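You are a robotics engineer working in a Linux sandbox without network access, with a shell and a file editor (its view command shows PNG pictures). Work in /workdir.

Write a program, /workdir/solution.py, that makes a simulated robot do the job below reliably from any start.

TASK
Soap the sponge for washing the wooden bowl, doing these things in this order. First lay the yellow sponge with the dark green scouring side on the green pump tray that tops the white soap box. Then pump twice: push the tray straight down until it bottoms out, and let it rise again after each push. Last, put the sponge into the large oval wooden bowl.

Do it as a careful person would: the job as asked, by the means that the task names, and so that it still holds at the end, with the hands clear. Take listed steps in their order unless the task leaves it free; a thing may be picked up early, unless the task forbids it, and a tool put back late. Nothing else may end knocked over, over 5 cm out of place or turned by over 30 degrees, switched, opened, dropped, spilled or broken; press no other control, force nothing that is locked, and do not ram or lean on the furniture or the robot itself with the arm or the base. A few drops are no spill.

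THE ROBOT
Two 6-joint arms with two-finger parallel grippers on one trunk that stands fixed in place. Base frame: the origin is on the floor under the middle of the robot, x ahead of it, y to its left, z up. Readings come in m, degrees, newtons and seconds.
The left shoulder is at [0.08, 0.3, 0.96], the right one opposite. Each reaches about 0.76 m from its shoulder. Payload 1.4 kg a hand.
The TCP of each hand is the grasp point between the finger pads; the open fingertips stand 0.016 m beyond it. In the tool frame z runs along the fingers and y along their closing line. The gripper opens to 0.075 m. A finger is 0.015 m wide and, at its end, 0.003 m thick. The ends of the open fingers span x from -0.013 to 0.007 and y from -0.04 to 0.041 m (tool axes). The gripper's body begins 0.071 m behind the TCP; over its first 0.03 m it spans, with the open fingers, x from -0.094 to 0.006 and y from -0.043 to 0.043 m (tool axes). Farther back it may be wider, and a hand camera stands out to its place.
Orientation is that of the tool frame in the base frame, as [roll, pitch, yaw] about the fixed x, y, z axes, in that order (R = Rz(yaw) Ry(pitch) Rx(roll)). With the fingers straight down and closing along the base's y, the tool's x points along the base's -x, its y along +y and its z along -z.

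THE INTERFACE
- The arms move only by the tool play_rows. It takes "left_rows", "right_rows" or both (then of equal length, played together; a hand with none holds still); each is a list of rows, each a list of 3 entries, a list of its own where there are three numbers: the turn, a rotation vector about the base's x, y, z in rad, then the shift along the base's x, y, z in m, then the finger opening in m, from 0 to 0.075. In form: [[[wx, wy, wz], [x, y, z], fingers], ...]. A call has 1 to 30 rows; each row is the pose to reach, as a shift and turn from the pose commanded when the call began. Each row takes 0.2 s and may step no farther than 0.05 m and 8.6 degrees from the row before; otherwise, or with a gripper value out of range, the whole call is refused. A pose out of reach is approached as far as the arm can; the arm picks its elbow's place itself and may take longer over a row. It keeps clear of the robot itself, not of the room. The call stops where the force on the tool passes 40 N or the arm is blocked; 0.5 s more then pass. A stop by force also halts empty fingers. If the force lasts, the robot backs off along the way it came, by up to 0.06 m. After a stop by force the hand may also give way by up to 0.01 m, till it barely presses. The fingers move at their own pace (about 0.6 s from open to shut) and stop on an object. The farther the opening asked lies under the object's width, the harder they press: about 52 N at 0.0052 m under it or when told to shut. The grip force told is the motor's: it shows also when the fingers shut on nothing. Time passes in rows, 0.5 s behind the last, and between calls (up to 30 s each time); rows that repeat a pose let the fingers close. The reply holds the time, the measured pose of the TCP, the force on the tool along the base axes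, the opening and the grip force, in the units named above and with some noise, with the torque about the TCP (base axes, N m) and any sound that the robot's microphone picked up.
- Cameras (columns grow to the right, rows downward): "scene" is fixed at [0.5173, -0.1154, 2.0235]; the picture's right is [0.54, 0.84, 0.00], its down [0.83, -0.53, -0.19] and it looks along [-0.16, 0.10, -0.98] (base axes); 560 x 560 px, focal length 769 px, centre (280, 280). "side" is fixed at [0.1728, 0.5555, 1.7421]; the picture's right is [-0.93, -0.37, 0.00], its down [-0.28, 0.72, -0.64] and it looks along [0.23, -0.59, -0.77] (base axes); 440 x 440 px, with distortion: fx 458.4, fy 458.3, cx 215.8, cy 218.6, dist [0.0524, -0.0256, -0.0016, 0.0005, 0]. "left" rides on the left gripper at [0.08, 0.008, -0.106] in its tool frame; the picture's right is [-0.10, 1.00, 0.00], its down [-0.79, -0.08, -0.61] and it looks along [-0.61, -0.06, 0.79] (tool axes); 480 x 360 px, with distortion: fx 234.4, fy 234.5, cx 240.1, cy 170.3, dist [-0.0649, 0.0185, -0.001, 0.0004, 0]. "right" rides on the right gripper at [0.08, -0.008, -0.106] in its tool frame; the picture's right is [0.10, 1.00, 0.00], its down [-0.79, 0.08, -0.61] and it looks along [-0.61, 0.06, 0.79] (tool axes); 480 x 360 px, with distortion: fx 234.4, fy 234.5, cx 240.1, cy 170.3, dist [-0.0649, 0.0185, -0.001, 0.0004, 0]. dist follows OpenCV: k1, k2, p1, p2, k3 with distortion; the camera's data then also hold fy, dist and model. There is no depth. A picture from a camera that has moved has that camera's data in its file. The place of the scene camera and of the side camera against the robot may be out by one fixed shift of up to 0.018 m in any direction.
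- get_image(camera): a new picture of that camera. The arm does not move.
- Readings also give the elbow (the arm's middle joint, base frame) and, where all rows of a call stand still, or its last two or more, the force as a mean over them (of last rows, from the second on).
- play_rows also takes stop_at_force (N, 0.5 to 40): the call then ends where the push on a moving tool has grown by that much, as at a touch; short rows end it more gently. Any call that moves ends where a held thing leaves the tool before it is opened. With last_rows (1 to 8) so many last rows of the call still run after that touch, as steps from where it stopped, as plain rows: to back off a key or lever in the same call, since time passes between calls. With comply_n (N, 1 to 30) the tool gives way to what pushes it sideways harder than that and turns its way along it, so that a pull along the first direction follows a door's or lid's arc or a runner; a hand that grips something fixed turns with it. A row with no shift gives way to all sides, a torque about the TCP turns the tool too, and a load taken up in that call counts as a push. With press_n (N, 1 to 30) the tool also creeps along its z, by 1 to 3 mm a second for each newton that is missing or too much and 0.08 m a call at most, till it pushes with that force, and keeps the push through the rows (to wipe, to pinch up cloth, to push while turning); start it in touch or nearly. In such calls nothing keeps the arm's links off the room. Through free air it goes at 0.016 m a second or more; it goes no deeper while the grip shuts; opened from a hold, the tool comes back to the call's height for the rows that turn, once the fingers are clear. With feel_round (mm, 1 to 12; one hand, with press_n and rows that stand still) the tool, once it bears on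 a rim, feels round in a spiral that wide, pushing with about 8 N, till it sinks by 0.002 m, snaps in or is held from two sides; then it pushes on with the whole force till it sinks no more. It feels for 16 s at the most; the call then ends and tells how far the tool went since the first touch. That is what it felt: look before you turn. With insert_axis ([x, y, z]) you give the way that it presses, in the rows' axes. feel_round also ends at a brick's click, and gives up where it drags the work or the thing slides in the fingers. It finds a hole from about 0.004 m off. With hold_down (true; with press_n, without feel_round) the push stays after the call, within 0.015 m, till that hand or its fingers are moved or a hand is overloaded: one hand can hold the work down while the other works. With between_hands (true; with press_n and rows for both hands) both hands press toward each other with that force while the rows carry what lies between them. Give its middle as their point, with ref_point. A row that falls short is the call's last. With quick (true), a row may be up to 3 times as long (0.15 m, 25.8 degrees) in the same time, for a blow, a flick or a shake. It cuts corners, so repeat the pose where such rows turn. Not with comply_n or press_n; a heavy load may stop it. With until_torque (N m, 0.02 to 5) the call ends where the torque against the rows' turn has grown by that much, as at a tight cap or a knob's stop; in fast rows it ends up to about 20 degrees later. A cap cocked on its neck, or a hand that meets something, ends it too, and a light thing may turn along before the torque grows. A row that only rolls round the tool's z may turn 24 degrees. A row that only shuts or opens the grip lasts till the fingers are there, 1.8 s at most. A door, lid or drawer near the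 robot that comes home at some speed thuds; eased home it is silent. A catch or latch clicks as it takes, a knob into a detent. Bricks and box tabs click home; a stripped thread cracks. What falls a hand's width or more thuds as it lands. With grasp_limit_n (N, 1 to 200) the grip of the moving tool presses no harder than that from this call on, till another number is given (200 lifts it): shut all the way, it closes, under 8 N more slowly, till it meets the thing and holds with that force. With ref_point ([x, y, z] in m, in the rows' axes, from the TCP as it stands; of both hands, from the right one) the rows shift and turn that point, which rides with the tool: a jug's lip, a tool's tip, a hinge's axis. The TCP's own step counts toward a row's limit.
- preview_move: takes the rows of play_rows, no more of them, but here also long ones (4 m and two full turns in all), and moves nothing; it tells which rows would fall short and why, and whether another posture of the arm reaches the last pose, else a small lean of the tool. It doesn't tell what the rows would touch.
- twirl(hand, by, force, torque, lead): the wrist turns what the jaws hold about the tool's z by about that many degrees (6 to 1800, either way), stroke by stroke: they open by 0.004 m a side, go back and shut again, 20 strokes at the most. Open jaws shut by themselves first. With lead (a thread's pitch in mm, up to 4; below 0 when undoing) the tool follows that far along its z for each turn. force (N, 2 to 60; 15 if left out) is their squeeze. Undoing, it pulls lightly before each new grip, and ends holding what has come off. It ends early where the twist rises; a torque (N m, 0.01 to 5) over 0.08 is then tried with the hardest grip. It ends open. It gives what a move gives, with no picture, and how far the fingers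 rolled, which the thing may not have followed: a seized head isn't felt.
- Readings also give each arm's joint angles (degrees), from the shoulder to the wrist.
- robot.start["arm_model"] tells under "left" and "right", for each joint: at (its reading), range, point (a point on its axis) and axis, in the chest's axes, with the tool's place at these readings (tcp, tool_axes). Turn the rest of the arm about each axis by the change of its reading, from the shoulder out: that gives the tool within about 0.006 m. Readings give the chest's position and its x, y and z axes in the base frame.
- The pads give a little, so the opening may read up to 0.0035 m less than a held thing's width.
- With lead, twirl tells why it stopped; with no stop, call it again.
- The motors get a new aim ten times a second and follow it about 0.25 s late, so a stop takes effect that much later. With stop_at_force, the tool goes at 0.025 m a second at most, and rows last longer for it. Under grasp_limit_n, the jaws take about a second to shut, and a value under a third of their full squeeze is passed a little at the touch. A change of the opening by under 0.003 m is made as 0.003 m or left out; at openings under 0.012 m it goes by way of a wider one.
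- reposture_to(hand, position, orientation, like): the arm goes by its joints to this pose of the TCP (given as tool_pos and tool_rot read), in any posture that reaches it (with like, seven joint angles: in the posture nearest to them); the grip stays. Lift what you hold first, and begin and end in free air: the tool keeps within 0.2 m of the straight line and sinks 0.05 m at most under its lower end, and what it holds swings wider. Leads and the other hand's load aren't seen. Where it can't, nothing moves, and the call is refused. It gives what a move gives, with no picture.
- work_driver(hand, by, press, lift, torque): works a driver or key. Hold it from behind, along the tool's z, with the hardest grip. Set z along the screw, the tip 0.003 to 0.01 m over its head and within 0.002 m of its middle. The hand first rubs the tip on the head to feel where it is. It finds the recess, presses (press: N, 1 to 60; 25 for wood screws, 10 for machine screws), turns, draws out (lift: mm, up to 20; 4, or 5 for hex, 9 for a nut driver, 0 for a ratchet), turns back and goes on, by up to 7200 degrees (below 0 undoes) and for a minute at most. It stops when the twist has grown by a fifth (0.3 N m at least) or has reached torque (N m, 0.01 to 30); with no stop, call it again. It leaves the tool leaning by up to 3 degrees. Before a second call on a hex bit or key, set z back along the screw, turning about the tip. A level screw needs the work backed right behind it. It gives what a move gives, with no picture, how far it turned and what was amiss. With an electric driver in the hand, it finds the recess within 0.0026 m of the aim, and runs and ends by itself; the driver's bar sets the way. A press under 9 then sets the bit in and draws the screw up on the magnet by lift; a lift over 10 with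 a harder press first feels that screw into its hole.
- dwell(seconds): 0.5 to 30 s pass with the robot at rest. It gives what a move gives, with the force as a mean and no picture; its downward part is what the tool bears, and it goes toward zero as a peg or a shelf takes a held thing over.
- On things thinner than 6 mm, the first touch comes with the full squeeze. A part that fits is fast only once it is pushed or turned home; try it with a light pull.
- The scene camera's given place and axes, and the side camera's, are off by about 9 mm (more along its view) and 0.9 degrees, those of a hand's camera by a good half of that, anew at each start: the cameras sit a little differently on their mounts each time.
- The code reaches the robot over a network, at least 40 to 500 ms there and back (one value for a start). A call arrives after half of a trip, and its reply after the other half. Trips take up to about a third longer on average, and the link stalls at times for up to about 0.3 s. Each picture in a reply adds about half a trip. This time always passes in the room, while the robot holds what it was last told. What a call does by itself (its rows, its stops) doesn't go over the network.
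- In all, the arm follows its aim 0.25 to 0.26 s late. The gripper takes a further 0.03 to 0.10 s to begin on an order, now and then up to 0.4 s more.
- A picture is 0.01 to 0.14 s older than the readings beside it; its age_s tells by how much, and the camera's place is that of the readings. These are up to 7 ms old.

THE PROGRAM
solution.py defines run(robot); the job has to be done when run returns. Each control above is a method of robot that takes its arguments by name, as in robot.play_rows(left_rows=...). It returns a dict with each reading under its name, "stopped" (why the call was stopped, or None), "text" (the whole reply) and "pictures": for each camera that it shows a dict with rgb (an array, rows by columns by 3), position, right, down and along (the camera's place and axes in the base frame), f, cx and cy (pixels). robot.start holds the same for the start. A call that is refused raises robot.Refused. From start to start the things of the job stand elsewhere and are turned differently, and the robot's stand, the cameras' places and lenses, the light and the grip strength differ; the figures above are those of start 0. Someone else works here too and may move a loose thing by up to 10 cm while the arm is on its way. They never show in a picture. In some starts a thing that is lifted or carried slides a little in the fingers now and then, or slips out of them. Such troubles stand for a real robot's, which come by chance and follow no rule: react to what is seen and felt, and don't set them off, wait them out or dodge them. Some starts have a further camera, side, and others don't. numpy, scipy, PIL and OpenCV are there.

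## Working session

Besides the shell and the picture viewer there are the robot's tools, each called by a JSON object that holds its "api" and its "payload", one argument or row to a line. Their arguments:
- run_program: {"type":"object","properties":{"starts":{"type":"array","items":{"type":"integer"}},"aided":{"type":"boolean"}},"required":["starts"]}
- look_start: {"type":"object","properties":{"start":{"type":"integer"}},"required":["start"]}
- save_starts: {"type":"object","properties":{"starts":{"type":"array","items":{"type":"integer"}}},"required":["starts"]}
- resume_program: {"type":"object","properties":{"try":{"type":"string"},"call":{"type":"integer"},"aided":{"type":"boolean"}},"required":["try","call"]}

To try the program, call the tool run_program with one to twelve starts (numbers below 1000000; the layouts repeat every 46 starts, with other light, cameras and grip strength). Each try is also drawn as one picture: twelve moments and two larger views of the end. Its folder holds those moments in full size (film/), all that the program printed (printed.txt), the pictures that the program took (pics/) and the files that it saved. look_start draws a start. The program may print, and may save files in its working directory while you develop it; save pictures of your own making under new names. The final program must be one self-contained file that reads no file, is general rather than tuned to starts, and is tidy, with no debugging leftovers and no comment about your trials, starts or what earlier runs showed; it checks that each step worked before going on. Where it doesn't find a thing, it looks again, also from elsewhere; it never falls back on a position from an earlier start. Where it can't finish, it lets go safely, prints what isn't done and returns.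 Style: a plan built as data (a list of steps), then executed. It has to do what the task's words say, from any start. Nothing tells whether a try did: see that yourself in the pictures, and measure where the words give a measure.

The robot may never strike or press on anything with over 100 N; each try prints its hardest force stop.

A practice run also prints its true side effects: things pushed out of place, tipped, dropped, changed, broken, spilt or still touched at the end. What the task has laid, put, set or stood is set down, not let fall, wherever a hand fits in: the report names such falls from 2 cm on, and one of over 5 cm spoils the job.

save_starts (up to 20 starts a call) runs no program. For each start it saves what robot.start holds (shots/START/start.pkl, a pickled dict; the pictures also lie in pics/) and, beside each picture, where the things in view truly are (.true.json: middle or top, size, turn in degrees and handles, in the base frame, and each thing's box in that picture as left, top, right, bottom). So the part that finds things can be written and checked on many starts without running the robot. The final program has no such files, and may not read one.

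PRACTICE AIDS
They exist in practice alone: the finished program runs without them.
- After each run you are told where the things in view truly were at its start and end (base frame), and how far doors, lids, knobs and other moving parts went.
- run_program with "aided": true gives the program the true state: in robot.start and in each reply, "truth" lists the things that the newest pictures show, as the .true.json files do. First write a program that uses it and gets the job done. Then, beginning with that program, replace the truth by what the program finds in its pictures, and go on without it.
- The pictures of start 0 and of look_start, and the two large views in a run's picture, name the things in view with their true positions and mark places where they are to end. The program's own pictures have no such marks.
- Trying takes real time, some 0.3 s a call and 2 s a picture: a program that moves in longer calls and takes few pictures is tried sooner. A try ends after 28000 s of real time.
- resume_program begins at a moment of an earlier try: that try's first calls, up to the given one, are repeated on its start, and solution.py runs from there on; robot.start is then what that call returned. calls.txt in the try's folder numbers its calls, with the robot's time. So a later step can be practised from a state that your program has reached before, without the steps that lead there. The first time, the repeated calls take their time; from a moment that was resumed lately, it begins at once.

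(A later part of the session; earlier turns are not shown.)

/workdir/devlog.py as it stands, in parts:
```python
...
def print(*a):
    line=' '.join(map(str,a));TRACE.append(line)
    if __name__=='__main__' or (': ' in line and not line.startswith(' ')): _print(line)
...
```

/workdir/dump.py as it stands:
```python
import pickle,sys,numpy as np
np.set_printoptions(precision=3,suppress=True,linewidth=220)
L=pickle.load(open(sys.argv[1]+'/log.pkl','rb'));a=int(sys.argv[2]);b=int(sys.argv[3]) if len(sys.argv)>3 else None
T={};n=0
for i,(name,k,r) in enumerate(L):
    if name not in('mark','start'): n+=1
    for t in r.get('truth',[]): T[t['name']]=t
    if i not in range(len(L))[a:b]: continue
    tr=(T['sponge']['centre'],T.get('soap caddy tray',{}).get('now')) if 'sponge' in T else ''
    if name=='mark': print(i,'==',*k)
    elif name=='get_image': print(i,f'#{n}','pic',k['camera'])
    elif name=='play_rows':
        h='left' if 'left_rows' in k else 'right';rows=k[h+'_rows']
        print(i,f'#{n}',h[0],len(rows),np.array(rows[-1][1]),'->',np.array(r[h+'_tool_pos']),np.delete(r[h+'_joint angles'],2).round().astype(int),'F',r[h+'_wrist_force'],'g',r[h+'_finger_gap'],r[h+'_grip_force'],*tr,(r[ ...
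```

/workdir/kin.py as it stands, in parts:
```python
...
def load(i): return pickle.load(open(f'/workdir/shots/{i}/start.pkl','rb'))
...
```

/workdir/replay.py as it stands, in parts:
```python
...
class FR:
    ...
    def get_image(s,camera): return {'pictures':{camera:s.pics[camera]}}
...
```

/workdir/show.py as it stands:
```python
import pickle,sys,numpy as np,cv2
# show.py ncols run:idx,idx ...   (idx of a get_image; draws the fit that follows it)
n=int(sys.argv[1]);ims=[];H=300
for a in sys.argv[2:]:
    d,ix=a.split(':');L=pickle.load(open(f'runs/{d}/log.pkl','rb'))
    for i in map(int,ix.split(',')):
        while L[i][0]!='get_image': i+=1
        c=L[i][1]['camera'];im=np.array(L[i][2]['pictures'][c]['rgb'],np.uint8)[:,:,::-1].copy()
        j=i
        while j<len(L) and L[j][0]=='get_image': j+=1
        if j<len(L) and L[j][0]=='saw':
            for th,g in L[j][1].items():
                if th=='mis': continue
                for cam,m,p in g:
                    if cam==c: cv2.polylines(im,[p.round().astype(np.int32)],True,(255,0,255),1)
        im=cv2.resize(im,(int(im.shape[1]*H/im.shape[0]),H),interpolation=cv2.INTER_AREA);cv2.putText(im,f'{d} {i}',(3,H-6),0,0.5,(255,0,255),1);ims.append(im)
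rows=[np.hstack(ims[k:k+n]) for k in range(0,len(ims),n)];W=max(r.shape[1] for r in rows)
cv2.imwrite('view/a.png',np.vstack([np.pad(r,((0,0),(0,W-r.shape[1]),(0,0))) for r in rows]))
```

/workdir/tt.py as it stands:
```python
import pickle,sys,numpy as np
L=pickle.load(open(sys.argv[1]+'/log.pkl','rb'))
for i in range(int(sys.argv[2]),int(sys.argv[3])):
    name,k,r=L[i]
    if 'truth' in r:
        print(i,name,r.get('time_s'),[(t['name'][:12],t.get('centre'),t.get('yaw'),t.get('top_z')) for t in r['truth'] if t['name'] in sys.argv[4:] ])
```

View /workdir/view/a.png

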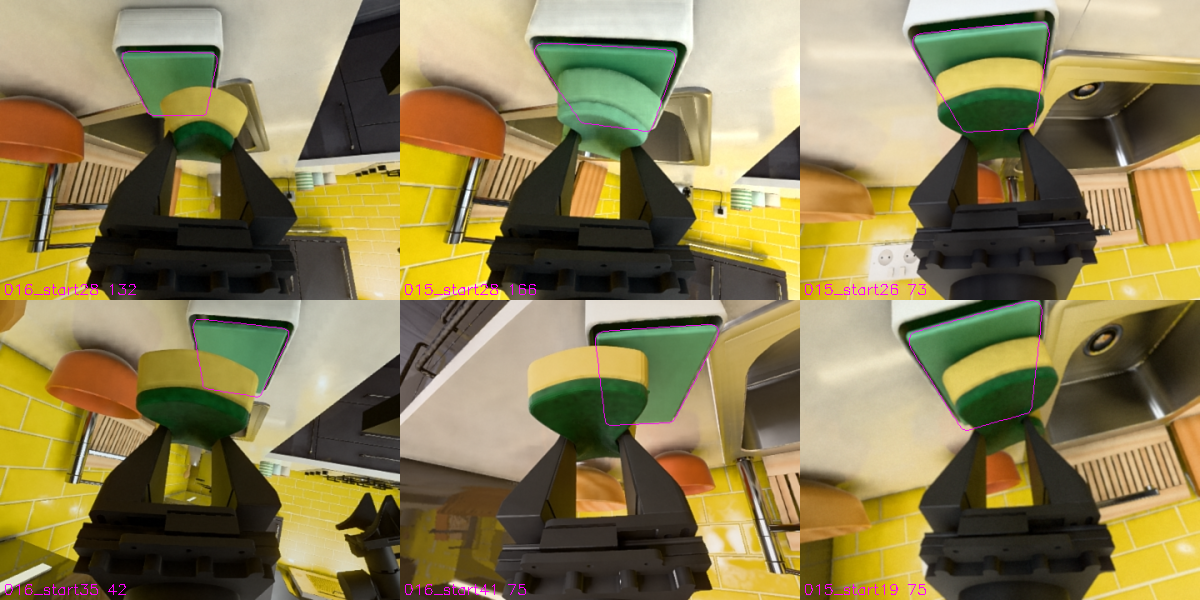

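{"api": "run_program", "payload": {
  "starts": [35,43,47,48,49,50,51,52,53,54,55,56],
  "aided": true
}}

```text
start 35: the program ran to its end; ended at 224 s after 117 calls; force stops 0; side effects: none; picture: runs/018_start35/film.png
truly, at the start (base frame, m): sponge middle [0.435, -0.066, 0.926]; washing-up soap caddy middle [0.545, -0.033, 0.93], turned -93.0 degrees; soap caddy tray middle [0.545, -0.033, 0.954], slid to -0.0 (shut 0.0, open 0.008); wooden dough bowl middle [0.742, -0.262, 0.962], turned -179.0 degrees; linen top drawer middle [0.603, -0.156, 0.755], slid to 0.0 (shut 0.0, open 0.43); sink cupboard right door middle [0.409, 0.301, 0.512], turned to 0.0 degrees (shut 0.0, open 105.0)
truly, at the end (base frame, m): sponge middle [0.666, -0.276, 0.953]; washing-up soap caddy middle [0.545, -0.033, 0.93], turned -93.0 degrees; soap caddy tray middle [0.545, -0.033, 0.954], slid to -0.0 (shut 0.0, open 0.008); wooden dough bowl middle [0.738, -0.26, 0.962], turned -177.0 degrees
truly, parts that move: soap caddy tray slides from 0 (shut) to 8 (open) mm: -0 at the start, -0 to 8 on the way, -0 at the end; linen top drawer slides from 0 (shut) to 430 (open) mm: 0 at the start, 0 to 0 on the way, 0 at the end; sink cupboard right door turns from 0 (shut) to 105 (open) degrees: 0 at the start, 0 to 0 on the way, 0 at the end; second splashback socket switch turns from -7 (shut) to 7 (open) degrees: 7 at the start, 7 to 7 on the way, 7 at the end; splashback socket switch turns from -7 (shut) to 7 (open) degrees: -7 at the start, -7 to -7 on the way, -7 at the end
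Done: the sponge is soaped and lies in the bowl.
tray peaks [8.0, 8.0, 1.9]

start 43: the program ran to its end; ended at 598 s after 280 calls; force stops 0; side effects: sponge was let fall 5 cm into its place; picture: runs/018_start43/film.png
truly, at the start (base frame, m): sponge middle [0.451, -0.048, 0.926]; washing-up soap caddy middle [0.528, 0.143, 0.93], turned -138.0 degrees; soap caddy tray middle [0.528, 0.143, 0.954], slid to -0.0 (shut 0.0, open 0.008); wooden dough bowl middle [0.567, -0.275, 0.962], turned 165.0 degrees
truly, at the end (base frame, m): sponge middle [0.417, 0.208, 0.926]; washing-up soap caddy middle [0.541, 0.147, 0.93], turned -150.0 degrees; soap caddy tray middle [0.541, 0.147, 0.954], slid to -0.0 (shut 0.0, open 0.008); wooden dough bowl middle [0.567, -0.275, 0.962], turned 165.0 degrees
truly, parts that move: soap caddy tray slides from 0 (shut) to 8 (open) mm: -0 at the start, -0 to 5.6 on the way, -0 at the end; linen top drawer slides from 0 (shut) to 430 (open) mm: 0 at the start, 0 to 0 on the way, 0 at the end; linen middle drawer slides from 0 (shut) to 430 (open) mm: 0 at the start, 0 to 0 on the way, 0 at the end; kitchen tap lever turns from 0 (shut) to 48 (open) degrees: -0 at the start, -0 to -0 on the way, -0 at the end
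pump the first time: the sponge slipped out of the hand
pump the first time: the sponge is not to be seen where it was
pump the first time: the sponge slipped out of the hand
pump the first time: the sponge is not to be seen where it was
pump the first time: the sponge slipped out of the hand
pump the first time: the sponge is not to be seen where it was
pump the first time: the sponge lies out of reach
Not done: pump the first time; pump the second time; put the sponge into the bowl; take the hands clear
tray peaks [5.6, 5.0, 2.8]

start 47: the program ran to its end; ended at 265 s after 119 calls; force stops 0; side effects: none; picture: runs/018_start47/film.png
truly, at the start (base frame, m): sponge middle [0.461, -0.047, 0.926]; washing-up soap caddy middle [0.544, 0.152, 0.93], turned -24.0 degrees; soap caddy tray middle [0.544, 0.152, 0.954], slid to -0.0 (shut 0.0, open 0.008); wooden dough bowl middle [0.753, -0.177, 0.962], turned 167.0 degrees; linen top drawer middle [0.603, -0.106, 0.755], slid to 0.0 (shut 0.0, open 0.43); sink cupboard right door middle [0.409, 0.351, 0.512], turned to 0.0 degrees (shut 0.0, open 105.0)
truly, at the end (base frame, m): sponge middle [0.689, -0.169, 0.947]; washing-up soap caddy middle [0.544, 0.152, 0.93], turned -24.0 degrees; soap caddy tray middle [0.544, 0.152, 0.954], slid to -0.0 (shut 0.0, open 0.008); wooden dough bowl middle [0.753, -0.177, 0.962], turned 167.0 degrees
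truly, parts that move: soap caddy tray slides from 0 (shut) to 8 (open) mm: -0 at the start, -0 to 8 on the way, -0 at the end; linen top drawer slides from 0 (shut) to 430 (open) mm: 0 at the start, 0 to 0 on the way, 0 at the end; sink cupboard right door turns from 0 (shut) to 105 (open) degrees: 0 at the start, 0 to 0 on the way, 0 at the end; linen middle drawer slides from 0 (shut) to 430 (open) mm: 0 at the start, 0 to 0 on the way, 0 at the end; kitchen tap lever turns from 0 (shut) to 48 (open) degrees: -0 at the start, -0 to -0 on the way, -0 at the end; second splashback socket switch turns from -7 (shut) to 7 (open) degrees: 7 at the start, 7 to 7 on the way, 7 at the end; splashback socket switch turns from -7 (shut) to 7 (open) degrees: -7 at the start, -7 to -7 on the way, -7 at the end
Done: the sponge is soaped and lies in the bowl.
tray peaks [8.0, 8.0, 1.7]

start 48: the program ran to its end; ended at 261 s after 148 calls; force stops 0; side effects: none; picture: runs/018_start48/film.png
truly, at the start (base frame, m): sponge middle [0.618, 0.129, 0.926]; washing-up soap caddy middle [0.448, 0.197, 0.93], turned 37.0 degrees; soap caddy tray middle [0.448, 0.197, 0.954], slid to -0.0 (shut 0.0, open 0.008); wooden dough bowl middle [0.772, -0.201, 0.962], turned 173.0 degrees; sink cupboard right door middle [0.409, 0.401, 0.512], turned to 0.0 degrees (shut 0.0, open 105.0); linen top drawer middle [0.603, -0.056, 0.755], slid to 0.0 (shut 0.0, open 0.43)
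truly, at the end (base frame, m): sponge middle [0.711, -0.199, 0.969]; washing-up soap caddy middle [0.448, 0.197, 0.93], turned 37.0 degrees; soap caddy tray middle [0.448, 0.197, 0.954], slid to -0.0 (shut 0.0, open 0.008); wooden dough bowl middle [0.772, -0.201, 0.962], turned 173.0 degrees
truly, parts that move: soap caddy tray slides from 0 (shut) to 8 (open) mm: -0 at the start, -0 to 8 on the way, -0 at the end; sink cupboard right door turns from 0 (shut) to 105 (open) degrees: 0 at the start, 0 to 0 on the way, 0 at the end; linen top drawer slides from 0 (shut) to 430 (open) mm: 0 at the start, 0 to 0 on the way, 0 at the end; second splashback socket switch turns from -7 (shut) to 7 (open) degrees: 7 at the start, 7 to 7 on the way, 7 at the end; kitchen tap lever turns from 0 (shut) to 48 (open) degrees: -0 at the start, -0 to -0 on the way, -0 at the end; linen middle drawer slides from 0 (shut) to 430 (open) mm: 0 at the start, 0 to 0 on the way, 0 at the end; splashback socket switch turns from -7 (shut) to 7 (open) degrees: -7 at the start, -7 to -7 on the way, -7 at the end
Done: the sponge is soaped and lies in the bowl.
tray peaks [8.0, 8.0, 2.2]

start 49: the program ran to its end; ended at 264 s after 149 calls; force stops 0; side effects: none; picture: runs/018_start49/film.png
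truly, at the start (base frame, m): sponge middle [0.574, -0.012, 0.926]; washing-up soap caddy middle [0.534, 0.143, 0.93], turned -161.0 degrees; soap caddy tray middle [0.534, 0.143, 0.954], slid to -0.0 (shut 0.0, open 0.008); wooden dough bowl middle [0.645, -0.238, 0.962], turned -7.0 degrees; linen top drawer middle [0.603, -0.106, 0.755], slid to 0.0 (shut 0.0, open 0.43); sink cupboard right door middle [0.409, 0.351, 0.512], turned to 0.0 degrees (shut 0.0, open 105.0)
truly, at the end (base frame, m): sponge middle [0.568, -0.257, 0.962]; washing-up soap caddy middle [0.534, 0.143, 0.93], turned -161.0 degrees; soap caddy tray middle [0.534, 0.143, 0.954], slid to -0.0 (shut 0.0, open 0.008); wooden dough bowl middle [0.644, -0.238, 0.962], turned -6.0 degrees
truly, parts that move: soap caddy tray slides from 0 (shut) to 8 (open) mm: -0 at the start, -0 to 8 on the way, -0 at the end; linen top drawer slides from 0 (shut) to 430 (open) mm: 0 at the start, 0 to 0 on the way, 0 at the end; sink cupboard right door turns from 0 (shut) to 105 (open) degrees: 0 at the start, 0 to 0 on the way, 0 at the end; splashback socket switch turns from -7 (shut) to 7 (open) degrees: -7 at the start, -7 to -7 on the way, -7 at the end; second splashback socket switch turns from -7 (shut) to 7 (open) degrees: 7 at the start, 7 to 7 on the way, 7 at the end; linen middle drawer slides from 0 (shut) to 430 (open) mm: 0 at the start, 0 to 0 on the way, 0 at the end; kitchen tap lever turns from 0 (shut) to 48 (open) degrees: -0 at the start, -0 to -0 on the way, -0 at the end
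Done: the sponge is soaped and lies in the bowl.
tray peaks [8.0, 8.0]

start 50: the program ran to its end; ended at 197 s after 98 calls; force stops 0; side effects: none; picture: runs/018_start50/film.png
truly, at the start (base frame, m): sponge middle [0.437, -0.071, 0.926]; washing-up soap caddy middle [0.476, 0.116, 0.932], turned 30.0 degrees; soap caddy tray middle [0.476, 0.115, 0.956], slid to -0.0 (shut 0.0, open 0.008); wooden dough bowl middle [0.672, -0.157, 0.962], turned 87.0 degrees; linen top drawer middle [0.553, -0.156, 0.755], slid to 0.0 (shut 0.0, open 0.43)
truly, at the end (base frame, m): sponge middle [0.65, -0.192, 0.945]; washing-up soap caddy middle [0.476, 0.115, 0.932], turned 30.0 degrees; soap caddy tray middle [0.476, 0.115, 0.956], slid to -0.0 (shut 0.0, open 0.008); wooden dough bowl middle [0.672, -0.157, 0.962], turned 87.0 degrees
truly, parts that move: soap caddy tray slides from 0 (shut) to 8 (open) mm: -0 at the start, -0 to 8 on the way, -0 at the end; linen top drawer slides from 0 (shut) to 430 (open) mm: 0 at the start, 0 to 0 on the way, 0 at the end; linen middle drawer slides from 0 (shut) to 430 (open) mm: 0 at the start, 0 to 0 on the way, 0 at the end; kitchen tap lever turns from 0 (shut) to 48 (open) degrees: -0 at the start, -0 to -0 on the way, -0 at the end; second splashback socket switch turns from -7 (shut) to 7 (open) degrees: 7 at the start, 7 to 7 on the way, 7 at the end; splashback socket switch turns from -7 (shut) to 7 (open) degrees: -7 at the start, -7 to -7 on the way, -7 at the end
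Done: the sponge is soaped and lies in the bowl.
tray peaks [8.0, 8.0, 2.1]

start 51: the program ran to its end; ended at 248 s after 131 calls; force stops 0; side effects: none; picture: runs/018_start51/film.png
truly, at the start (base frame, m): sponge middle [0.419, 0.062, 0.926]; washing-up soap caddy middle [0.458, 0.204, 0.93], turned 154.0 degrees; soap caddy tray middle [0.458, 0.204, 0.954], slid to -0.0 (shut 0.0, open 0.008); wooden dough bowl middle [0.767, -0.188, 0.962], turned 110.0 degrees; linen top drawer middle [0.553, -0.056, 0.755], slid to 0.0 (shut 0.0, open 0.43)
truly, at the end (base frame, m): sponge middle [0.737, -0.179, 0.97]; washing-up soap caddy middle [0.458, 0.204, 0.93], turned 154.0 degrees; soap caddy tray middle [0.458, 0.204, 0.954], slid to -0.0 (shut 0.0, open 0.008); wooden dough bowl middle [0.767, -0.188, 0.962], turned 110.0 degrees
truly, parts that move: soap caddy tray slides from 0 (shut) to 8 (open) mm: -0 at the start, -0 to 8 on the way, -0 at the end; linen top drawer slides from 0 (shut) to 430 (open) mm: 0 at the start, 0 to 0 on the way, 0 at the end; second splashback socket switch turns from -7 (shut) to 7 (open) degrees: 7 at the start, 7 to 7 on the way, 7 at the end; splashback socket switch turns from -7 (shut) to 7 (open) degrees: -7 at the start, -7 to -7 on the way, -7 at the end
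Done: the sponge is soaped and lies in the bowl.
tray peaks [8.0, 8.0, 2.3]

start 52: the program ran to its end; ended at 241 s after 130 calls; force stops 0; side effects: none; picture: runs/018_start52/film.png
truly, at the start (base frame, m): sponge middle [0.437, -0.034, 0.926]; washing-up soap caddy middle [0.514, 0.14, 0.93], turned -169.0 degrees; soap caddy tray middle [0.514, 0.14, 0.954], slid to -0.0 (shut 0.0, open 0.008); wooden dough bowl middle [0.784, -0.155, 0.962], turned -136.0 degrees; linen top drawer middle [0.603, -0.106, 0.755], slid to 0.0 (shut 0.0, open 0.43); sink cupboard right door middle [0.409, 0.351, 0.512], turned to 0.0 degrees (shut 0.0, open 105.0)
truly, at the end (base frame, m): sponge middle [0.747, -0.195, 0.97]; washing-up soap caddy middle [0.514, 0.14, 0.93], turned -169.0 degrees; soap caddy tray middle [0.514, 0.14, 0.954], slid to -0.0 (shut 0.0, open 0.008); wooden dough bowl middle [0.784, -0.155, 0.962], turned -136.0 degrees
truly, parts that move: soap caddy tray slides from 0 (shut) to 8 (open) mm: -0 at the start, -0 to 8 on the way, -0 at the end; linen top drawer slides from 0 (shut) to 430 (open) mm: 0 at the start, 0 to 0 on the way, 0 at the end; sink cupboard right door turns from 0 (shut) to 105 (open) degrees: 0 at the start, 0 to 0 on the way, 0 at the end; second splashback socket switch turns from -7 (shut) to 7 (open) degrees: 7 at the start, 7 to 7 on the way, 7 at the end; splashback socket switch turns from -7 (shut) to 7 (open) degrees: -7 at the start, -7 to -7 on the way, -7 at the end
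Done: the sponge is soaped and lies in the bowl.
tray peaks [8.0, 8.0, 3.5]

start 53: the program ran to its end; ended at 218 s after 106 calls; force stops 0; side effects: none; picture: runs/018_start53/film.png
truly, at the start (base frame, m): sponge middle [0.414, -0.064, 0.926]; washing-up soap caddy middle [0.459, 0.089, 0.93], turned 171.0 degrees; soap caddy tray middle [0.459, 0.089, 0.954], slid to -0.0 (shut 0.0, open 0.008); wooden dough bowl middle [0.786, -0.183, 0.962], turned -26.0 degrees; linen top drawer middle [0.603, -0.106, 0.755], slid to 0.0 (shut 0.0, open 0.43); sink cupboard right door middle [0.409, 0.351, 0.512], turned to 0.0 degrees (shut 0.0, open 105.0)
truly, at the end (base frame, m): sponge middle [0.735, -0.167, 0.969]; washing-up soap caddy middle [0.459, 0.089, 0.93], turned 171.0 degrees; soap caddy tray middle [0.459, 0.089, 0.954], slid to -0.0 (shut 0.0, open 0.008); wooden dough bowl middle [0.786, -0.183, 0.962], turned -26.0 degrees
truly, parts that move: soap caddy tray slides from 0 (shut) to 8 (open) mm: -0 at the start, -0 to 8 on the way, -0 at the end; linen top drawer slides from 0 (shut) to 430 (open) mm: 0 at the start, 0 to 0 on the way, 0 at the end; sink cupboard right door turns from 0 (shut) to 105 (open) degrees: 0 at the start, 0 to 0 on the way, 0 at the end; second splashback socket switch turns from -7 (shut) to 7 (open) degrees: 7 at the start, 7 to 7 on the way, 7 at the end; splashback socket switch turns from -7 (shut) to 7 (open) degrees: -7 at the start, -7 to -7 on the way, -7 at the end
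Done: the sponge is soaped and lies in the bowl.
tray peaks [8.0, 8.0]

start 54: the program ran to its end; ended at 186 s after 107 calls; force stops 0; side effects: none; picture: runs/018_start54/film.png
truly, at the start (base frame, m): sponge middle [0.421, -0.05, 0.926]; washing-up soap caddy middle [0.543, 0.074, 0.93], turned 61.0 degrees; soap caddy tray middle [0.543, 0.074, 0.954], slid to -0.0 (shut 0.0, open 0.008); wooden dough bowl middle [0.766, -0.192, 0.962], turned -171.0 degrees; linen top drawer middle [0.603, -0.106, 0.755], slid to 0.0 (shut 0.0, open 0.43); sink cupboard right door middle [0.409, 0.351, 0.512], turned to 0.0 degrees (shut 0.0, open 105.0)
truly, at the end (base frame, m): sponge middle [0.708, -0.186, 0.946]; washing-up soap caddy middle [0.543, 0.074, 0.93], turned 61.0 degrees; soap caddy tray middle [0.543, 0.074, 0.954], slid to -0.0 (shut 0.0, open 0.008); wooden dough bowl middle [0.761, -0.191, 0.962], turned -168.0 degrees
truly, parts that move: soap caddy tray slides from 0 (shut) to 8 (open) mm: -0 at the start, -0 to 8 on the way, -0 at the end; linen top drawer slides from 0 (shut) to 430 (open) mm: 0 at the start, 0 to 0 on the way, 0 at the end; sink cupboard right door turns from 0 (shut) to 105 (open) degrees: 0 at the start, 0 to 0 on the way, 0 at the end; second splashback socket switch turns from -7 (shut) to 7 (open) degrees: 7 at the start, 7 to 7 on the way, 7 at the end; splashback socket switch turns from -7 (shut) to 7 (open) degrees: -7 at the start, -7 to -7 on the way, -7 at the end
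Done: the sponge is soaped and lies in the bowl.
tray peaks [8.0, 8.0, 2.8]

start 55: the program ran to its end; ended at 206 s after 111 calls; force stops 0; side effects: none; picture: runs/018_start55/film.png
truly, at the start (base frame, m): sponge middle [0.417, 0.016, 0.926]; washing-up soap caddy middle [0.386, 0.159, 0.93], turned 61.0 degrees; soap caddy tray middle [0.386, 0.159, 0.954], slid to -0.0 (shut 0.0, open 0.008); wooden dough bowl middle [0.608, -0.223, 0.962], turned 170.0 degrees; linen top drawer middle [0.553, -0.056, 0.755], slid to 0.0 (shut 0.0, open 0.43)
truly, at the end (base frame, m): sponge middle [0.661, -0.231, 0.945]; washing-up soap caddy middle [0.386, 0.159, 0.93], turned 60.0 degrees; soap caddy tray middle [0.386, 0.159, 0.954], slid to -0.0 (shut 0.0, open 0.008); wooden dough bowl middle [0.608, -0.223, 0.962], turned 170.0 degrees
truly, parts that move: soap caddy tray slides from 0 (shut) to 8 (open) mm: -0 at the start, -0 to 8 on the way, -0 at the end; linen top drawer slides from 0 (shut) to 430 (open) mm: 0 at the start, 0 to 0 on the way, 0 at the end; linen middle drawer slides from 0 (shut) to 430 (open) mm: 0 at the start, 0 to 0 on the way, 0 at the end; second splashback socket switch turns from -7 (shut) to 7 (open) degrees: 7 at the start, 7 to 7 on the way, 7 at the end; splashback socket switch turns from -7 (shut) to 7 (open) degrees: -7 at the start, -7 to -7 on the way, -7 at the end
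Done: the sponge is soaped and lies in the bowl.
tray peaks [8.0, 8.0]

start 56: the program ran to its end; ended at 276 s after 145 calls; force stops 0; side effects: none; picture: runs/018_start56/film.png
truly, at the start (base frame, m): sponge middle [0.517, -0.069, 0.926]; washing-up soap caddy middle [0.618, 0.08, 0.93], turned 171.0 degrees; soap caddy tray middle [0.618, 0.08, 0.954], slid to -0.0 (shut 0.0, open 0.008); wooden dough bowl middle [0.731, -0.236, 0.962], turned 88.0 degrees; linen top drawer middle [0.603, -0.106, 0.755], slid to 0.0 (shut 0.0, open 0.43); sink cupboard right door middle [0.409, 0.351, 0.512], turned to 0.0 degrees (shut 0.0, open 105.0)
truly, at the end (base frame, m): sponge middle [0.707, -0.245, 0.969]; washing-up soap caddy middle [0.618, 0.08, 0.93], turned 171.0 degrees; soap caddy tray middle [0.618, 0.08, 0.954], slid to -0.0 (shut 0.0, open 0.008); wooden dough bowl middle [0.731, -0.236, 0.962], turned 88.0 degrees
truly, parts that move: soap caddy tray slides from 0 (shut) to 8 (open) mm: -0 at the start, -0 to 8 on the way, -0 at the end; linen top drawer slides from 0 (shut) to 430 (open) mm: 0 at the start, 0 to 0 on the way, 0 at the end; sink cupboard right door turns from 0 (shut) to 105 (open) degrees: 0 at the start, 0 to 0 on the way, 0 at the end; linen middle drawer slides from 0 (shut) to 430 (open) mm: 0 at the start, 0 to 0 on the way, 0 at the end; kitchen tap lever turns from 0 (shut) to 48 (open) degrees: -0 at the start, -0 to -0 on the way, -0 at the end; splashback socket switch turns from -7 (shut) to 7 (open) degrees: -7 at the start, -7 to -7 on the way, -7 at the end; second splashback socket switch turns from -7 (shut) to 7 (open) degrees: 7 at the start, 7 to 7 on the way, 7 at the end
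Done: the sponge is soaped and lies in the bowl.
tray peaks [8.0, 8.0]
```

```bash
cd /workdir && sed -n 2,75p runs/018_start43/trace.txt | cut -c1-150
```

```text
  12 saw box 0.78/0.78/0.77/0.63 d[ 5 -7  0] 1° bowl 0.69/0.67/0.45/0.35 d[12 -4 -1] 2° sponge 0.94/0.90/0.86/0.63 d[ 9 -7  1] 1°
== 14 #11 lay the sponge on the tray
fetch left 0.9 30.0 0.0 relay right 7.9
  18 saw sponge 0.70 d[ -8 -10   0] 1° mis z8 [-2 -1  0]
  off [ 9.  3. 26.] 4.0
  22 saw sponge 0.88 d[-11 -11   0] 0° mis z8 [-2 -1  0]
  off [3. 1. 1.] 0.0
  25 glance sponge 0.98 [ 1 -1  2]
  lateral 0.3
  29 before g0.1 off [ 0.5  0.4 -2.1] [ 0.451 -0.048  0.926]
  30 before g8.5 off [ 0.6 -0.8 -2.7] [ 0.452 -0.05   0.927]
  32 gripped l g13.0 34mm true-believed [13 10  0] top 17 at [ 0.452 -0.05   0.938]
  34 lifted l g13.3 34mm true-believed [12  9  0] top 18 at [ 0.452 -0.05   0.971]
seat 0 0.0
  37 vantage l g13.3 34mm true-believed [6 6 2] top 17 at [0.459 0.206 1.007]
  38 saw box 0.72 d[-4 -5  1] 1° mis z14 [-1 -2  0]
seat 0 0.0
  43 glance box 0.00 [-6  0 -2]
seat 0 0.0
  47 vantage l g13.3 34mm true-believed [6 6 9] top 18 at [0.453 0.206 1.015]
  48 saw box 0.79 d[-4 -5  1] 1° mis z12 [-1 -2  0]
seat 0 0.0
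  52 release l g13.0 34mm true-believed [7 7 8] top 17 at [0.53  0.141 0.994]
  55 saw sponge 0.43 d[ -6  -5 -30] -1° mis z31 [-4 -2  3]
== 57 #46 pump the first time
  59 saw sponge 0.34 d[  9  43 -48] -3° mis z23 [-1 -3  0]
  push left tilt 25: 25.0 mm 0.8 N 0.0038
  push left tilt 25: 29.1 mm -0.8 N 0.0056
  68 saw sponge 0.45 d[ 0 -3 45] -1° mis z-12 [-2 -6  0]
fetch left 0.4 40.0 -0.0 relay left 7.4
  72 saw sponge 0.46 d[ 60 -83  46] -14° mis z-1 [-1 -2  0]
fetch left 0.4 40.0 -0.0 relay left 7.8
  75 saw sponge 0.59 d[ 67 -99  47] -14° mis z3 [-3 -2  0]
  off [ 6. 19. 21.] 1.0
  78 saw sponge 0.51 d[  70 -103   47] -14° mis z-1 [-2 -3  0]
  off [2. 5. 3.] 0.0
  82 saw sponge 0.58 d[  73 -106   46] -14° mis z-4 [-2 -3  0]
  off [0. 5. 2.] 1.0
  85 saw sponge 0.53 d[  72 -108   46] -14° mis z-3 [-2 -3  0]
  off [4. 0. 0.] 1.0
  88 glance sponge 0.00 [12  2 10]
  92 saw sponge 0.51 d[  71 -110   46] -14° mis z-2 [-2 -3  0]
  off [1. 1. 1.] 0.0
  97 glance sponge 0.00 [13  3 11]
  102 saw sponge 0.53 d[  71 -110   46] -14° mis z-2 [-2 -3  0]
  off [0. 0. 0.] 0.0
  107 glance sponge 0.00 [12  3 11]
  114 before g0.0 off [-0.2 -0.5 -2.8] [0.417 0.208 0.926]
  115 before g0.1 off [ 0.2  3.3 -2.1] [0.417 0.208 0.926]
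  117 gripped l g0.0 32mm true-believed [-75 107 -64] top 16 at [0.417 0.208 0.926]
pump the first time: the sponge slipped out of the hand
  127 saw box 0.79/0.77/0.76/0.75 d[ 19 -12  -1] 1° bowl 0.61/0.44/0.43 d[ 24 -11  -2] 1° sponge 0.84/0.79/0.79/0.66 d[ 31 -41  54] 67°
fetch left 1.7 50.0 0.013 relay left 13.0
  131 saw sponge 0.25 d[ 76 -18  53] -27° mis z6 [-1 -2  0]
fetch left 1.7 50.0 0.013 relay left 12.8
  134 saw sponge 0.52 d[ 72 -73  51] -27° mis z-3 [-2 -3  0]
fetch left 1.7 50.0 0.013 relay left 12.8
  137 saw sponge 0.39 d[ 67 -92  51] -27° mis z-5 [-2 -2  0]
  off [ 4. 14. 21.] 1.0
  143 saw NONE 0.10 0.10 0.08 0.08 0.07
pump the first time: the sponge is not to be seen where it was
  152 saw box 0.80/0.77/0.76/0.66 d[ 18 -12  -1] 1° bowl 0.62/0.48/0.44 d[ 24 -11  -2] 1° sponge 0.84/0.79/0.77/0.66 d[ 31 -41  54] 67°
fetch left 1.6 50.0 0.013 relay left 12.2
  156 saw sponge 0.27 d[ 76 -17  53] -27° mis z7 [-1 -2  0]
fetch left 1.6 50.0 0.013 relay left 12.0
  159 saw sponge 0.55 d[ 73 -73  51] -27° mis z-3 [-2 -2  0]
fetch left 1.6 50.0 0.013 relay left 12.0
  162 saw sponge 0.42 d[ 66 -92  51] -27° mis z-5 [-3 -2  0]
  off [ 3. 14. 23.] 1.0
  168 saw sponge 0.41 d[ 68 -95  50] -26° mis z-10 [-3 -3  0]
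  off [1. 4. 3.] 1.0
  173 saw sponge 0.35 d[ 67 -97  50] -26° mis z-11 [-3 -3  0]
  off [2. 1. 3.] 0.0
  177 glance sponge 0.20 [-11  -4  12]
```

View /workdir/runs/018_start43/film.png

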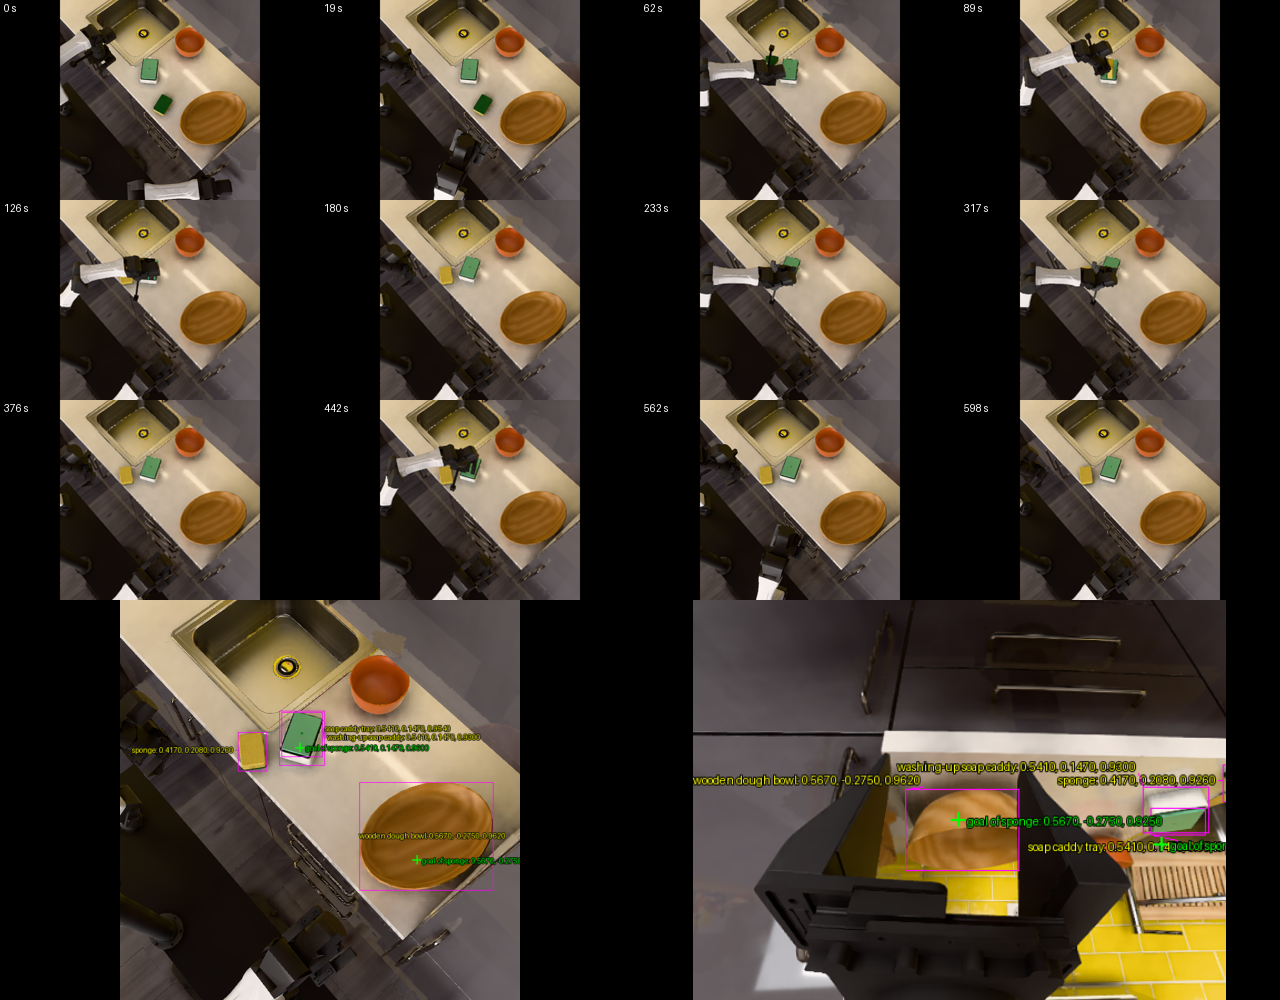

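```bash
cd /workdir && python dump.py runs/018_start43 44 69 | cut -c1-200; python show.py 3 018_start43:43,52,55,59,68,72,124,125,126
```

```text
45 #43 l 4 [0.   0.   0.04] -> [0.521 0.135 1.038] [  34   40   48   83  119 -105] F [-6.0, 3.5, -1.7] g 0.0342 13.1 [0.528, 0.143, 1.032] -0.0 
46 #44 l 10 [-0.077  0.065 -0.012] -> [0.447 0.199 1.022] [  32   16   87   70  118 -108] F [2.6, -2.9, 0.7] g 0.0342 13.3 [0.453, 0.206, 1.015] -0.0 
47 #45 pic left
48 #46 pic left
50 #48 l 8 [ 0.07  -0.068  0.001] -> [0.515 0.135 1.028] [  34   36   56   78  119 -105] F [-6.3, 5.9, -4.0] g 0.0342 13.8 [0.524, 0.145, 1.021] -0.0 
51 #49 l 6 [ 0.008  0.003 -0.03 ] -> [0.523 0.134 1.   ] [  34   38   60   73  119 -106] F [1.0, -0.9, 0.5] g 0.0342 13.0 [0.53, 0.141, 0.994] -0.0 
52 #50 pic left
53 #51 l 5 [0. 0. 0.] -> [0.523 0.134 0.999] [  34   38   60   72  119 -106] F [-3.7, 0.9, 0.9] g 0.0749 0.0 [0.53, 0.141, 0.973] -0.0 
54 #52 l 7 [-0.022 -0.008  0.057] -> [0.508 0.126 1.055] [  35   38   47   85  119 -104] F [1.5, 1.0, -0.3] g 0.0749 0.0 [0.523, 0.123, 1.005] -0.0 
55 #53 pic left
57 == pump the first time
58 #55 l 20 [0.    0.014 0.022] -> [0.501 0.142 1.075] [ 25  24  59  70  90 -85] F [-8.3, 3.7, -6.2] g 0.0 45.4 [0.508, 0.115, 1.025] -0.0 
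59 #56 pic left
61 #58 l 6 [ 0.01   0.018 -0.036] -> [0.513 0.157 1.034] [ 23  22  72  59  90 -88] F [4.4, -3.2, 2.1] g 0.0 39.5 [0.489, 0.156, 0.987] 0.0001 
62 #59 l 2 [-0.002  0.003  0.006] -> [0.51  0.16  1.039] [ 23  20  75  58  91 -89] F [4.0, -2.1, 0.9] g 0.0 39.6 [0.488, 0.158, 0.989] -0.0 
63 #60 l 3 [0. 0. 0.] -> [0.51  0.16  1.039] [ 23  20  75  58  91 -89] F [3.5, -3.3, 2.4] g 0.0 39.4 [0.488, 0.158, 0.989] -0.0 
64 #61 l 9 [ 0.001  0.    -0.043] -> [0.516 0.159 1.003] [ 23  19  85  47  91 -89] F [4.0, -2.0, 3.2] g 0.0 39.2 [0.489, 0.169, 0.973] 0.0038 
65 #62 l 6 [-0.004  0.001 -0.012] -> [0.514 0.159 0.999] [ 23  18  86  46  91 -89] F [2.1, -1.8, 1.6] g 0.0 39.2 [0.489, 0.17, 0.971] 0.0056 
66 #63 l 4 [0.   0.   0.04] -> [0.506 0.164 1.029] [ 23  19  78  56  91 -89] F [-4.6, 0.8, -2.7] g 0.0 39.5 [0.417, 0.208, 0.926] -0.0 
67 #64 l 6 [0.004 0.011 0.039] -> [0.51  0.175 1.069] [ 21  20  67  65  90 -90] F [-6.0, 1.1, -2.9] g 0.0 38.8 [0.417, 0.208, 0.926] -0.0 
68 #65 pic left
```

View /workdir/view/a.png

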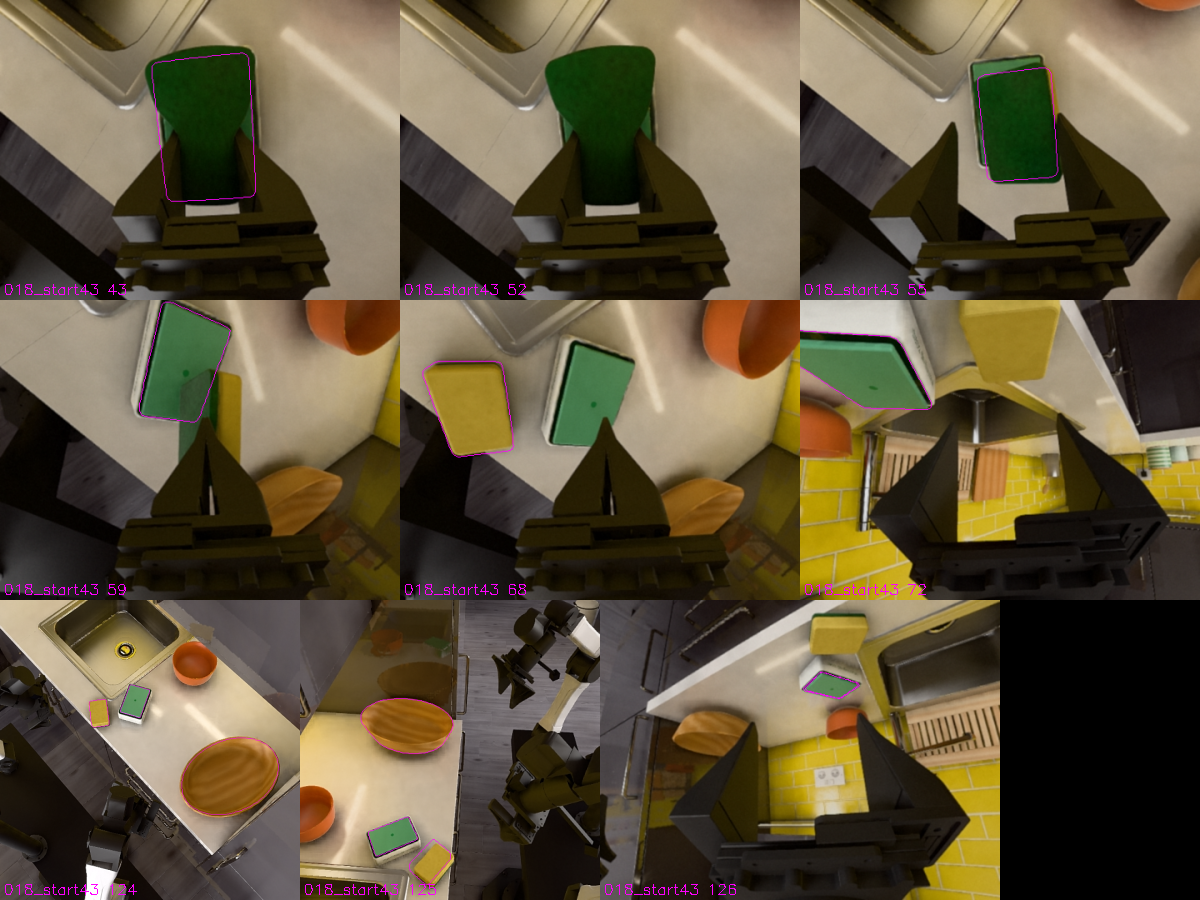

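```bash
cd /workdir && sed -n 46,56p runs/018_start43/calls.txt | cut -c1-150; cat > solution.py <<'E'
import numpy as np
def run(robot):
    def sp(r):
        t=[t for t in r['truth'] if t['name']=='sponge']
        print(r['left_tool_pos'],r['left_finger_gap'],t and (t[0]['centre'],t[0]['top_z']))
    def mv(d,g,n=6):
        sp(robot.play_rows(left_rows=[[[0,0,0],[x*(i+1)/n for x in d],g] for i in range(n)]))
        for c in('left','side'): robot.get_image(camera=c)
    mv([0,0,0],0.075)
    for _ in range(4): mv([-0.003,-0.003,0.012],0.075,2)
E
```

```text
46 82.9 s get_image
47 89.5 s play_rows
48 89.6 s get_image
49 93.2 s play_rows
50 94.2 s play_rows
51 95.4 s play_rows
52 97.8 s play_rows
53 99.6 s play_rows
54 101.0 s play_rows
55 102.8 s play_rows
56 103.0 s get_image
```

{"api": "resume_program", "payload": {
  "try": "018_start43",
  "call": 50,
  "aided": true
}}

```text
start 43: the program ran to its end; ended at 102 s after 15 calls; force stops 0; side effects: washing sponge was dropped, not set down; sponge was let fall 6 cm into its place; picture: runs/019_start43/film.png
truly, at the start (base frame, m): sponge middle [0.451, -0.048, 0.926]; washing-up soap caddy middle [0.528, 0.143, 0.93], turned -138.0 degrees; soap caddy tray middle [0.528, 0.143, 0.954], slid to -0.0 (shut 0.0, open 0.008); wooden dough bowl middle [0.567, -0.275, 0.962], turned 165.0 degrees
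truly, at the end (base frame, m): sponge middle [0.419, 0.208, 0.926]; washing-up soap caddy middle [0.528, 0.143, 0.93], turned -138.0 degrees; soap caddy tray middle [0.528, 0.143, 0.954], slid to -0.0 (shut 0.0, open 0.008); wooden dough bowl middle [0.567, -0.275, 0.962], turned 165.0 degrees; terracotta bowl middle [0.789, 0.11, 0.953], turned -90.0 degrees; linen top drawer middle [0.603, -0.106, 0.755], slid to 0.0 (shut 0.0, open 0.43)
truly, parts that move: soap caddy tray slides from 0 (shut) to 8 (open) mm: -0 at the start, -0 to 0.1 on the way, -0 at the end; linen top drawer slides from 0 (shut) to 430 (open) mm: 0 at the start, 0 to 0 on the way, 0 at the end; linen middle drawer slides from 0 (shut) to 430 (open) mm: 0 at the start, 0 to 0 on the way, 0 at the end
[0.5102, 0.1598, 1.0387] 0.0749 ([0.419, 0.208, 0.926], 0.942)
[0.508, 0.1592, 1.0491] 0.0749 ([0.419, 0.208, 0.926], 0.942)
[0.5058, 0.159, 1.0666] 0.0749 ([0.419, 0.208, 0.926], 0.942)
[0.5015, 0.1557, 1.0805] 0.0749 ([0.419, 0.208, 0.926], 0.942)
[0.4984, 0.1526, 1.0927] 0.0749 ([0.419, 0.208, 0.926], 0.942)
```

```bash
cd /workdir && python tt.py runs/018_start43 50 56 sponge; sed -n 34,47p runs/018_start43/calls.txt | cut -c1-150
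```

```text
50 play_rows 76.9 [('sponge', [0.524, 0.145, 1.021], None, 1.039)]
51 play_rows 78.7 [('sponge', [0.53, 0.141, 0.994], None, 1.011)]
52 get_image None [('sponge', [0.53, 0.141, 0.994], None, 1.011)]
53 play_rows 80.7 [('sponge', [0.53, 0.141, 0.973], None, 0.989)]
54 play_rows 82.8 [('sponge', [0.523, 0.123, 1.005], None, 1.034)]
55 get_image None [('sponge', [0.523, 0.126, 1.008], None, 1.034)]
34 67.8 s play_rows
35 69.5 s play_rows
36 69.5 s get_image
37 71.1 s play_rows
38 74.0 s play_rows
39 74.2 s get_image
40 74.3 s get_image
41 76.9 s play_rows
42 78.7 s play_rows
43 78.8 s get_image
44 80.7 s play_rows
45 82.8 s play_rows
46 82.9 s get_image
47 89.5 s play_rows
```

{"api": "resume_program", "payload": {
  "try": "018_start43",
  "call": 43,
  "aided": true
}}

```text
start 43: the program ran to its end; ended at 87 s after 15 calls; force stops 0; side effects: none; picture: runs/020_start43/film.png
truly, at the start (base frame, m): sponge middle [0.451, -0.048, 0.926]; washing-up soap caddy middle [0.528, 0.143, 0.93], turned -138.0 degrees; soap caddy tray middle [0.528, 0.143, 0.954], slid to -0.0 (shut 0.0, open 0.008); wooden dough bowl middle [0.567, -0.275, 0.962], turned 165.0 degrees
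truly, at the end (base frame, m): sponge middle [0.53, 0.141, 0.973]; washing-up soap caddy middle [0.528, 0.143, 0.93], turned -138.0 degrees; soap caddy tray middle [0.528, 0.143, 0.954], slid to -0.0 (shut 0.0, open 0.008); wooden dough bowl middle [0.567, -0.275, 0.962], turned 165.0 degrees; terracotta bowl middle [0.789, 0.11, 0.953], turned -90.0 degrees; linen top drawer middle [0.603, -0.106, 0.755], slid to 0.0 (shut 0.0, open 0.43); kitchen tap lever middle [0.927, 0.279, 1.162], turned to -0.0 degrees (shut 0.0, open 48.0)
truly, parts that move: soap caddy tray slides from 0 (shut) to 8 (open) mm: -0 at the start, -0 to -0 on the way, -0 at the end; linen top drawer slides from 0 (shut) to 430 (open) mm: 0 at the start, 0 to 0 on the way, 0 at the end; linen middle drawer slides from 0 (shut) to 430 (open) mm: 0 at the start, 0 to 0 on the way, 0 at the end; kitchen tap lever turns from 0 (shut) to 48 (open) degrees: -0 at the start, -0 to -0 on the way, -0 at the end
[0.5233, 0.1343, 0.9984] 0.0749 ([0.53, 0.141, 0.973], 0.989)
[0.5205, 0.1336, 1.0085] 0.0749 ([0.53, 0.141, 0.973], 0.989)
[0.5177, 0.1314, 1.0207] 0.0749 ([0.53, 0.141, 0.973], 0.989)
[0.5159, 0.1279, 1.033] 0.0749 ([0.53, 0.141, 0.973], 0.989)
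[0.5175, 0.121, 1.0462] 0.0749 ([0.53, 0.141, 0.973], 0.989)
```

```bash
cd /workdir && python - <<'E'
import pickle,numpy as np
L=pickle.load(open('runs/018_start43/log.pkl','rb'))
rows=L[54][1]['left_rows'];print(np.array([r[0]+r[1] for r in rows]).round(4));print(L[53][2]['left_tool_rot'],L[54][2]['left_tool_rot'],L[54][2]['text'][:600])
open('solution.py','w').write('''import numpy as np
ROWS=%r
def run(robot):
    def sp(r):
        t=[t for t in r['truth'] if t['name']=='sponge']
        print(r['left_tool_pos'],r['left_tool_rot'],r['left_finger_gap'],t and (t[0]['centre'],t[0]['top_z']))
        for c in('left','side'): robot.get_image(camera=c)
    sp(robot.play_rows(left_rows=[[[0,0,0],[0,0,0],0.075]]*5))
    o=np.zeros(3)
    for a,b in((0,3),(3,4),(4,7)):
        sp(robot.play_rows(left_rows=[[[0,0,0],(np.array(r[1])-o).tolist(),0.075] for r in ROWS[a:b]]));o=np.array(ROWS[b-1][1])
'''%rows)
E
```

```text
[[ 0.      0.      0.     -0.0009 -0.0003  0.0025]
 [ 0.      0.      0.     -0.0035 -0.0013  0.0093]
 [ 0.      0.      0.     -0.0082 -0.003   0.0215]
 [ 0.      0.      0.     -0.0137 -0.005   0.036 ]
 [ 0.      0.      0.     -0.0183 -0.0068  0.0482]
 [ 0.      0.      0.     -0.0209 -0.0077  0.055 ]
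 [ 0.      0.      0.     -0.0219 -0.0081  0.0575]]
[178.2, -30.2, 43.5] [176.3, -30.2, 44.4] time_s: 82.8
left_tool_pos: [0.5083, 0.1258, 1.0548]
left_tool_rot: [176.3, -30.2, 44.4]
left_wrist_force: [1.5, 1.0, -0.3]
left_moment: [-0.16, -0.15, -0.09]
left_finger_gap: 0.0749
left_grip_force: 0.0
left_joint angles: [35.4, 37.9, 0.0, 47.2, 84.8, 118.9, -103.8]
left_elbow: [0.2079, 0.194, 1.168]
right_tool_pos: [0.1878, -0.2995, 1.062]
right_tool_rot: [-179.6, 23.0, 179.9]
right_wrist_force: [0.2, 0.4, 0.7]
right_moment: [0.04, 0.0, 0.02]
right_finger_gap: 0.0749
right_grip_force: 0.1
right_joint angles: [0.9, -37.6, 0.0, 110.0, 84.6, 90.8, 0.9]
right_elbow: [-0.0809, -0.3021, 1.169]
lef
```

{"api": "resume_program", "payload": {
  "try": "018_start43",
  "call": 43,
  "aided": true
}}

```text
start 43: the program ran to its end; ended at 85 s after 12 calls; force stops 0; side effects: washing sponge is still touched; picture: runs/021_start43/film.png
truly, at the start (base frame, m): sponge middle [0.451, -0.048, 0.926]; washing-up soap caddy middle [0.528, 0.143, 0.93], turned -138.0 degrees; soap caddy tray middle [0.528, 0.143, 0.954], slid to -0.0 (shut 0.0, open 0.008); wooden dough bowl middle [0.567, -0.275, 0.962], turned 165.0 degrees
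truly, at the end (base frame, m): sponge middle [0.525, 0.122, 1.006]; washing-up soap caddy middle [0.528, 0.143, 0.93], turned -138.0 degrees; soap caddy tray middle [0.528, 0.143, 0.954], slid to -0.0 (shut 0.0, open 0.008); wooden dough bowl middle [0.567, -0.275, 0.962], turned 165.0 degrees; terracotta bowl middle [0.789, 0.11, 0.953], turned -90.0 degrees; linen top drawer middle [0.603, -0.106, 0.755], slid to 0.0 (shut 0.0, open 0.43)
truly, parts that move: soap caddy tray slides from 0 (shut) to 8 (open) mm: -0 at the start, -0 to -0 on the way, -0 at the end; linen top drawer slides from 0 (shut) to 430 (open) mm: 0 at the start, 0 to 0 on the way, 0 at the end
[0.5233, 0.1342, 0.9986] [178.2, -30.2, 43.5] 0.0749 ([0.53, 0.141, 0.973], 0.989)
[0.517, 0.1352, 1.0155] [179.2, -30.0, 43.0] 0.0749 ([0.528, 0.141, 0.975], 0.993)
[0.5107, 0.1325, 1.0297] [179.2, -29.9, 42.9] 0.0749 ([0.523, 0.133, 0.982], 1.007)
[0.5095, 0.1238, 1.0546] [176.1, -30.2, 44.4] 0.0749 ([0.524, 0.124, 1.009], 1.034)
```

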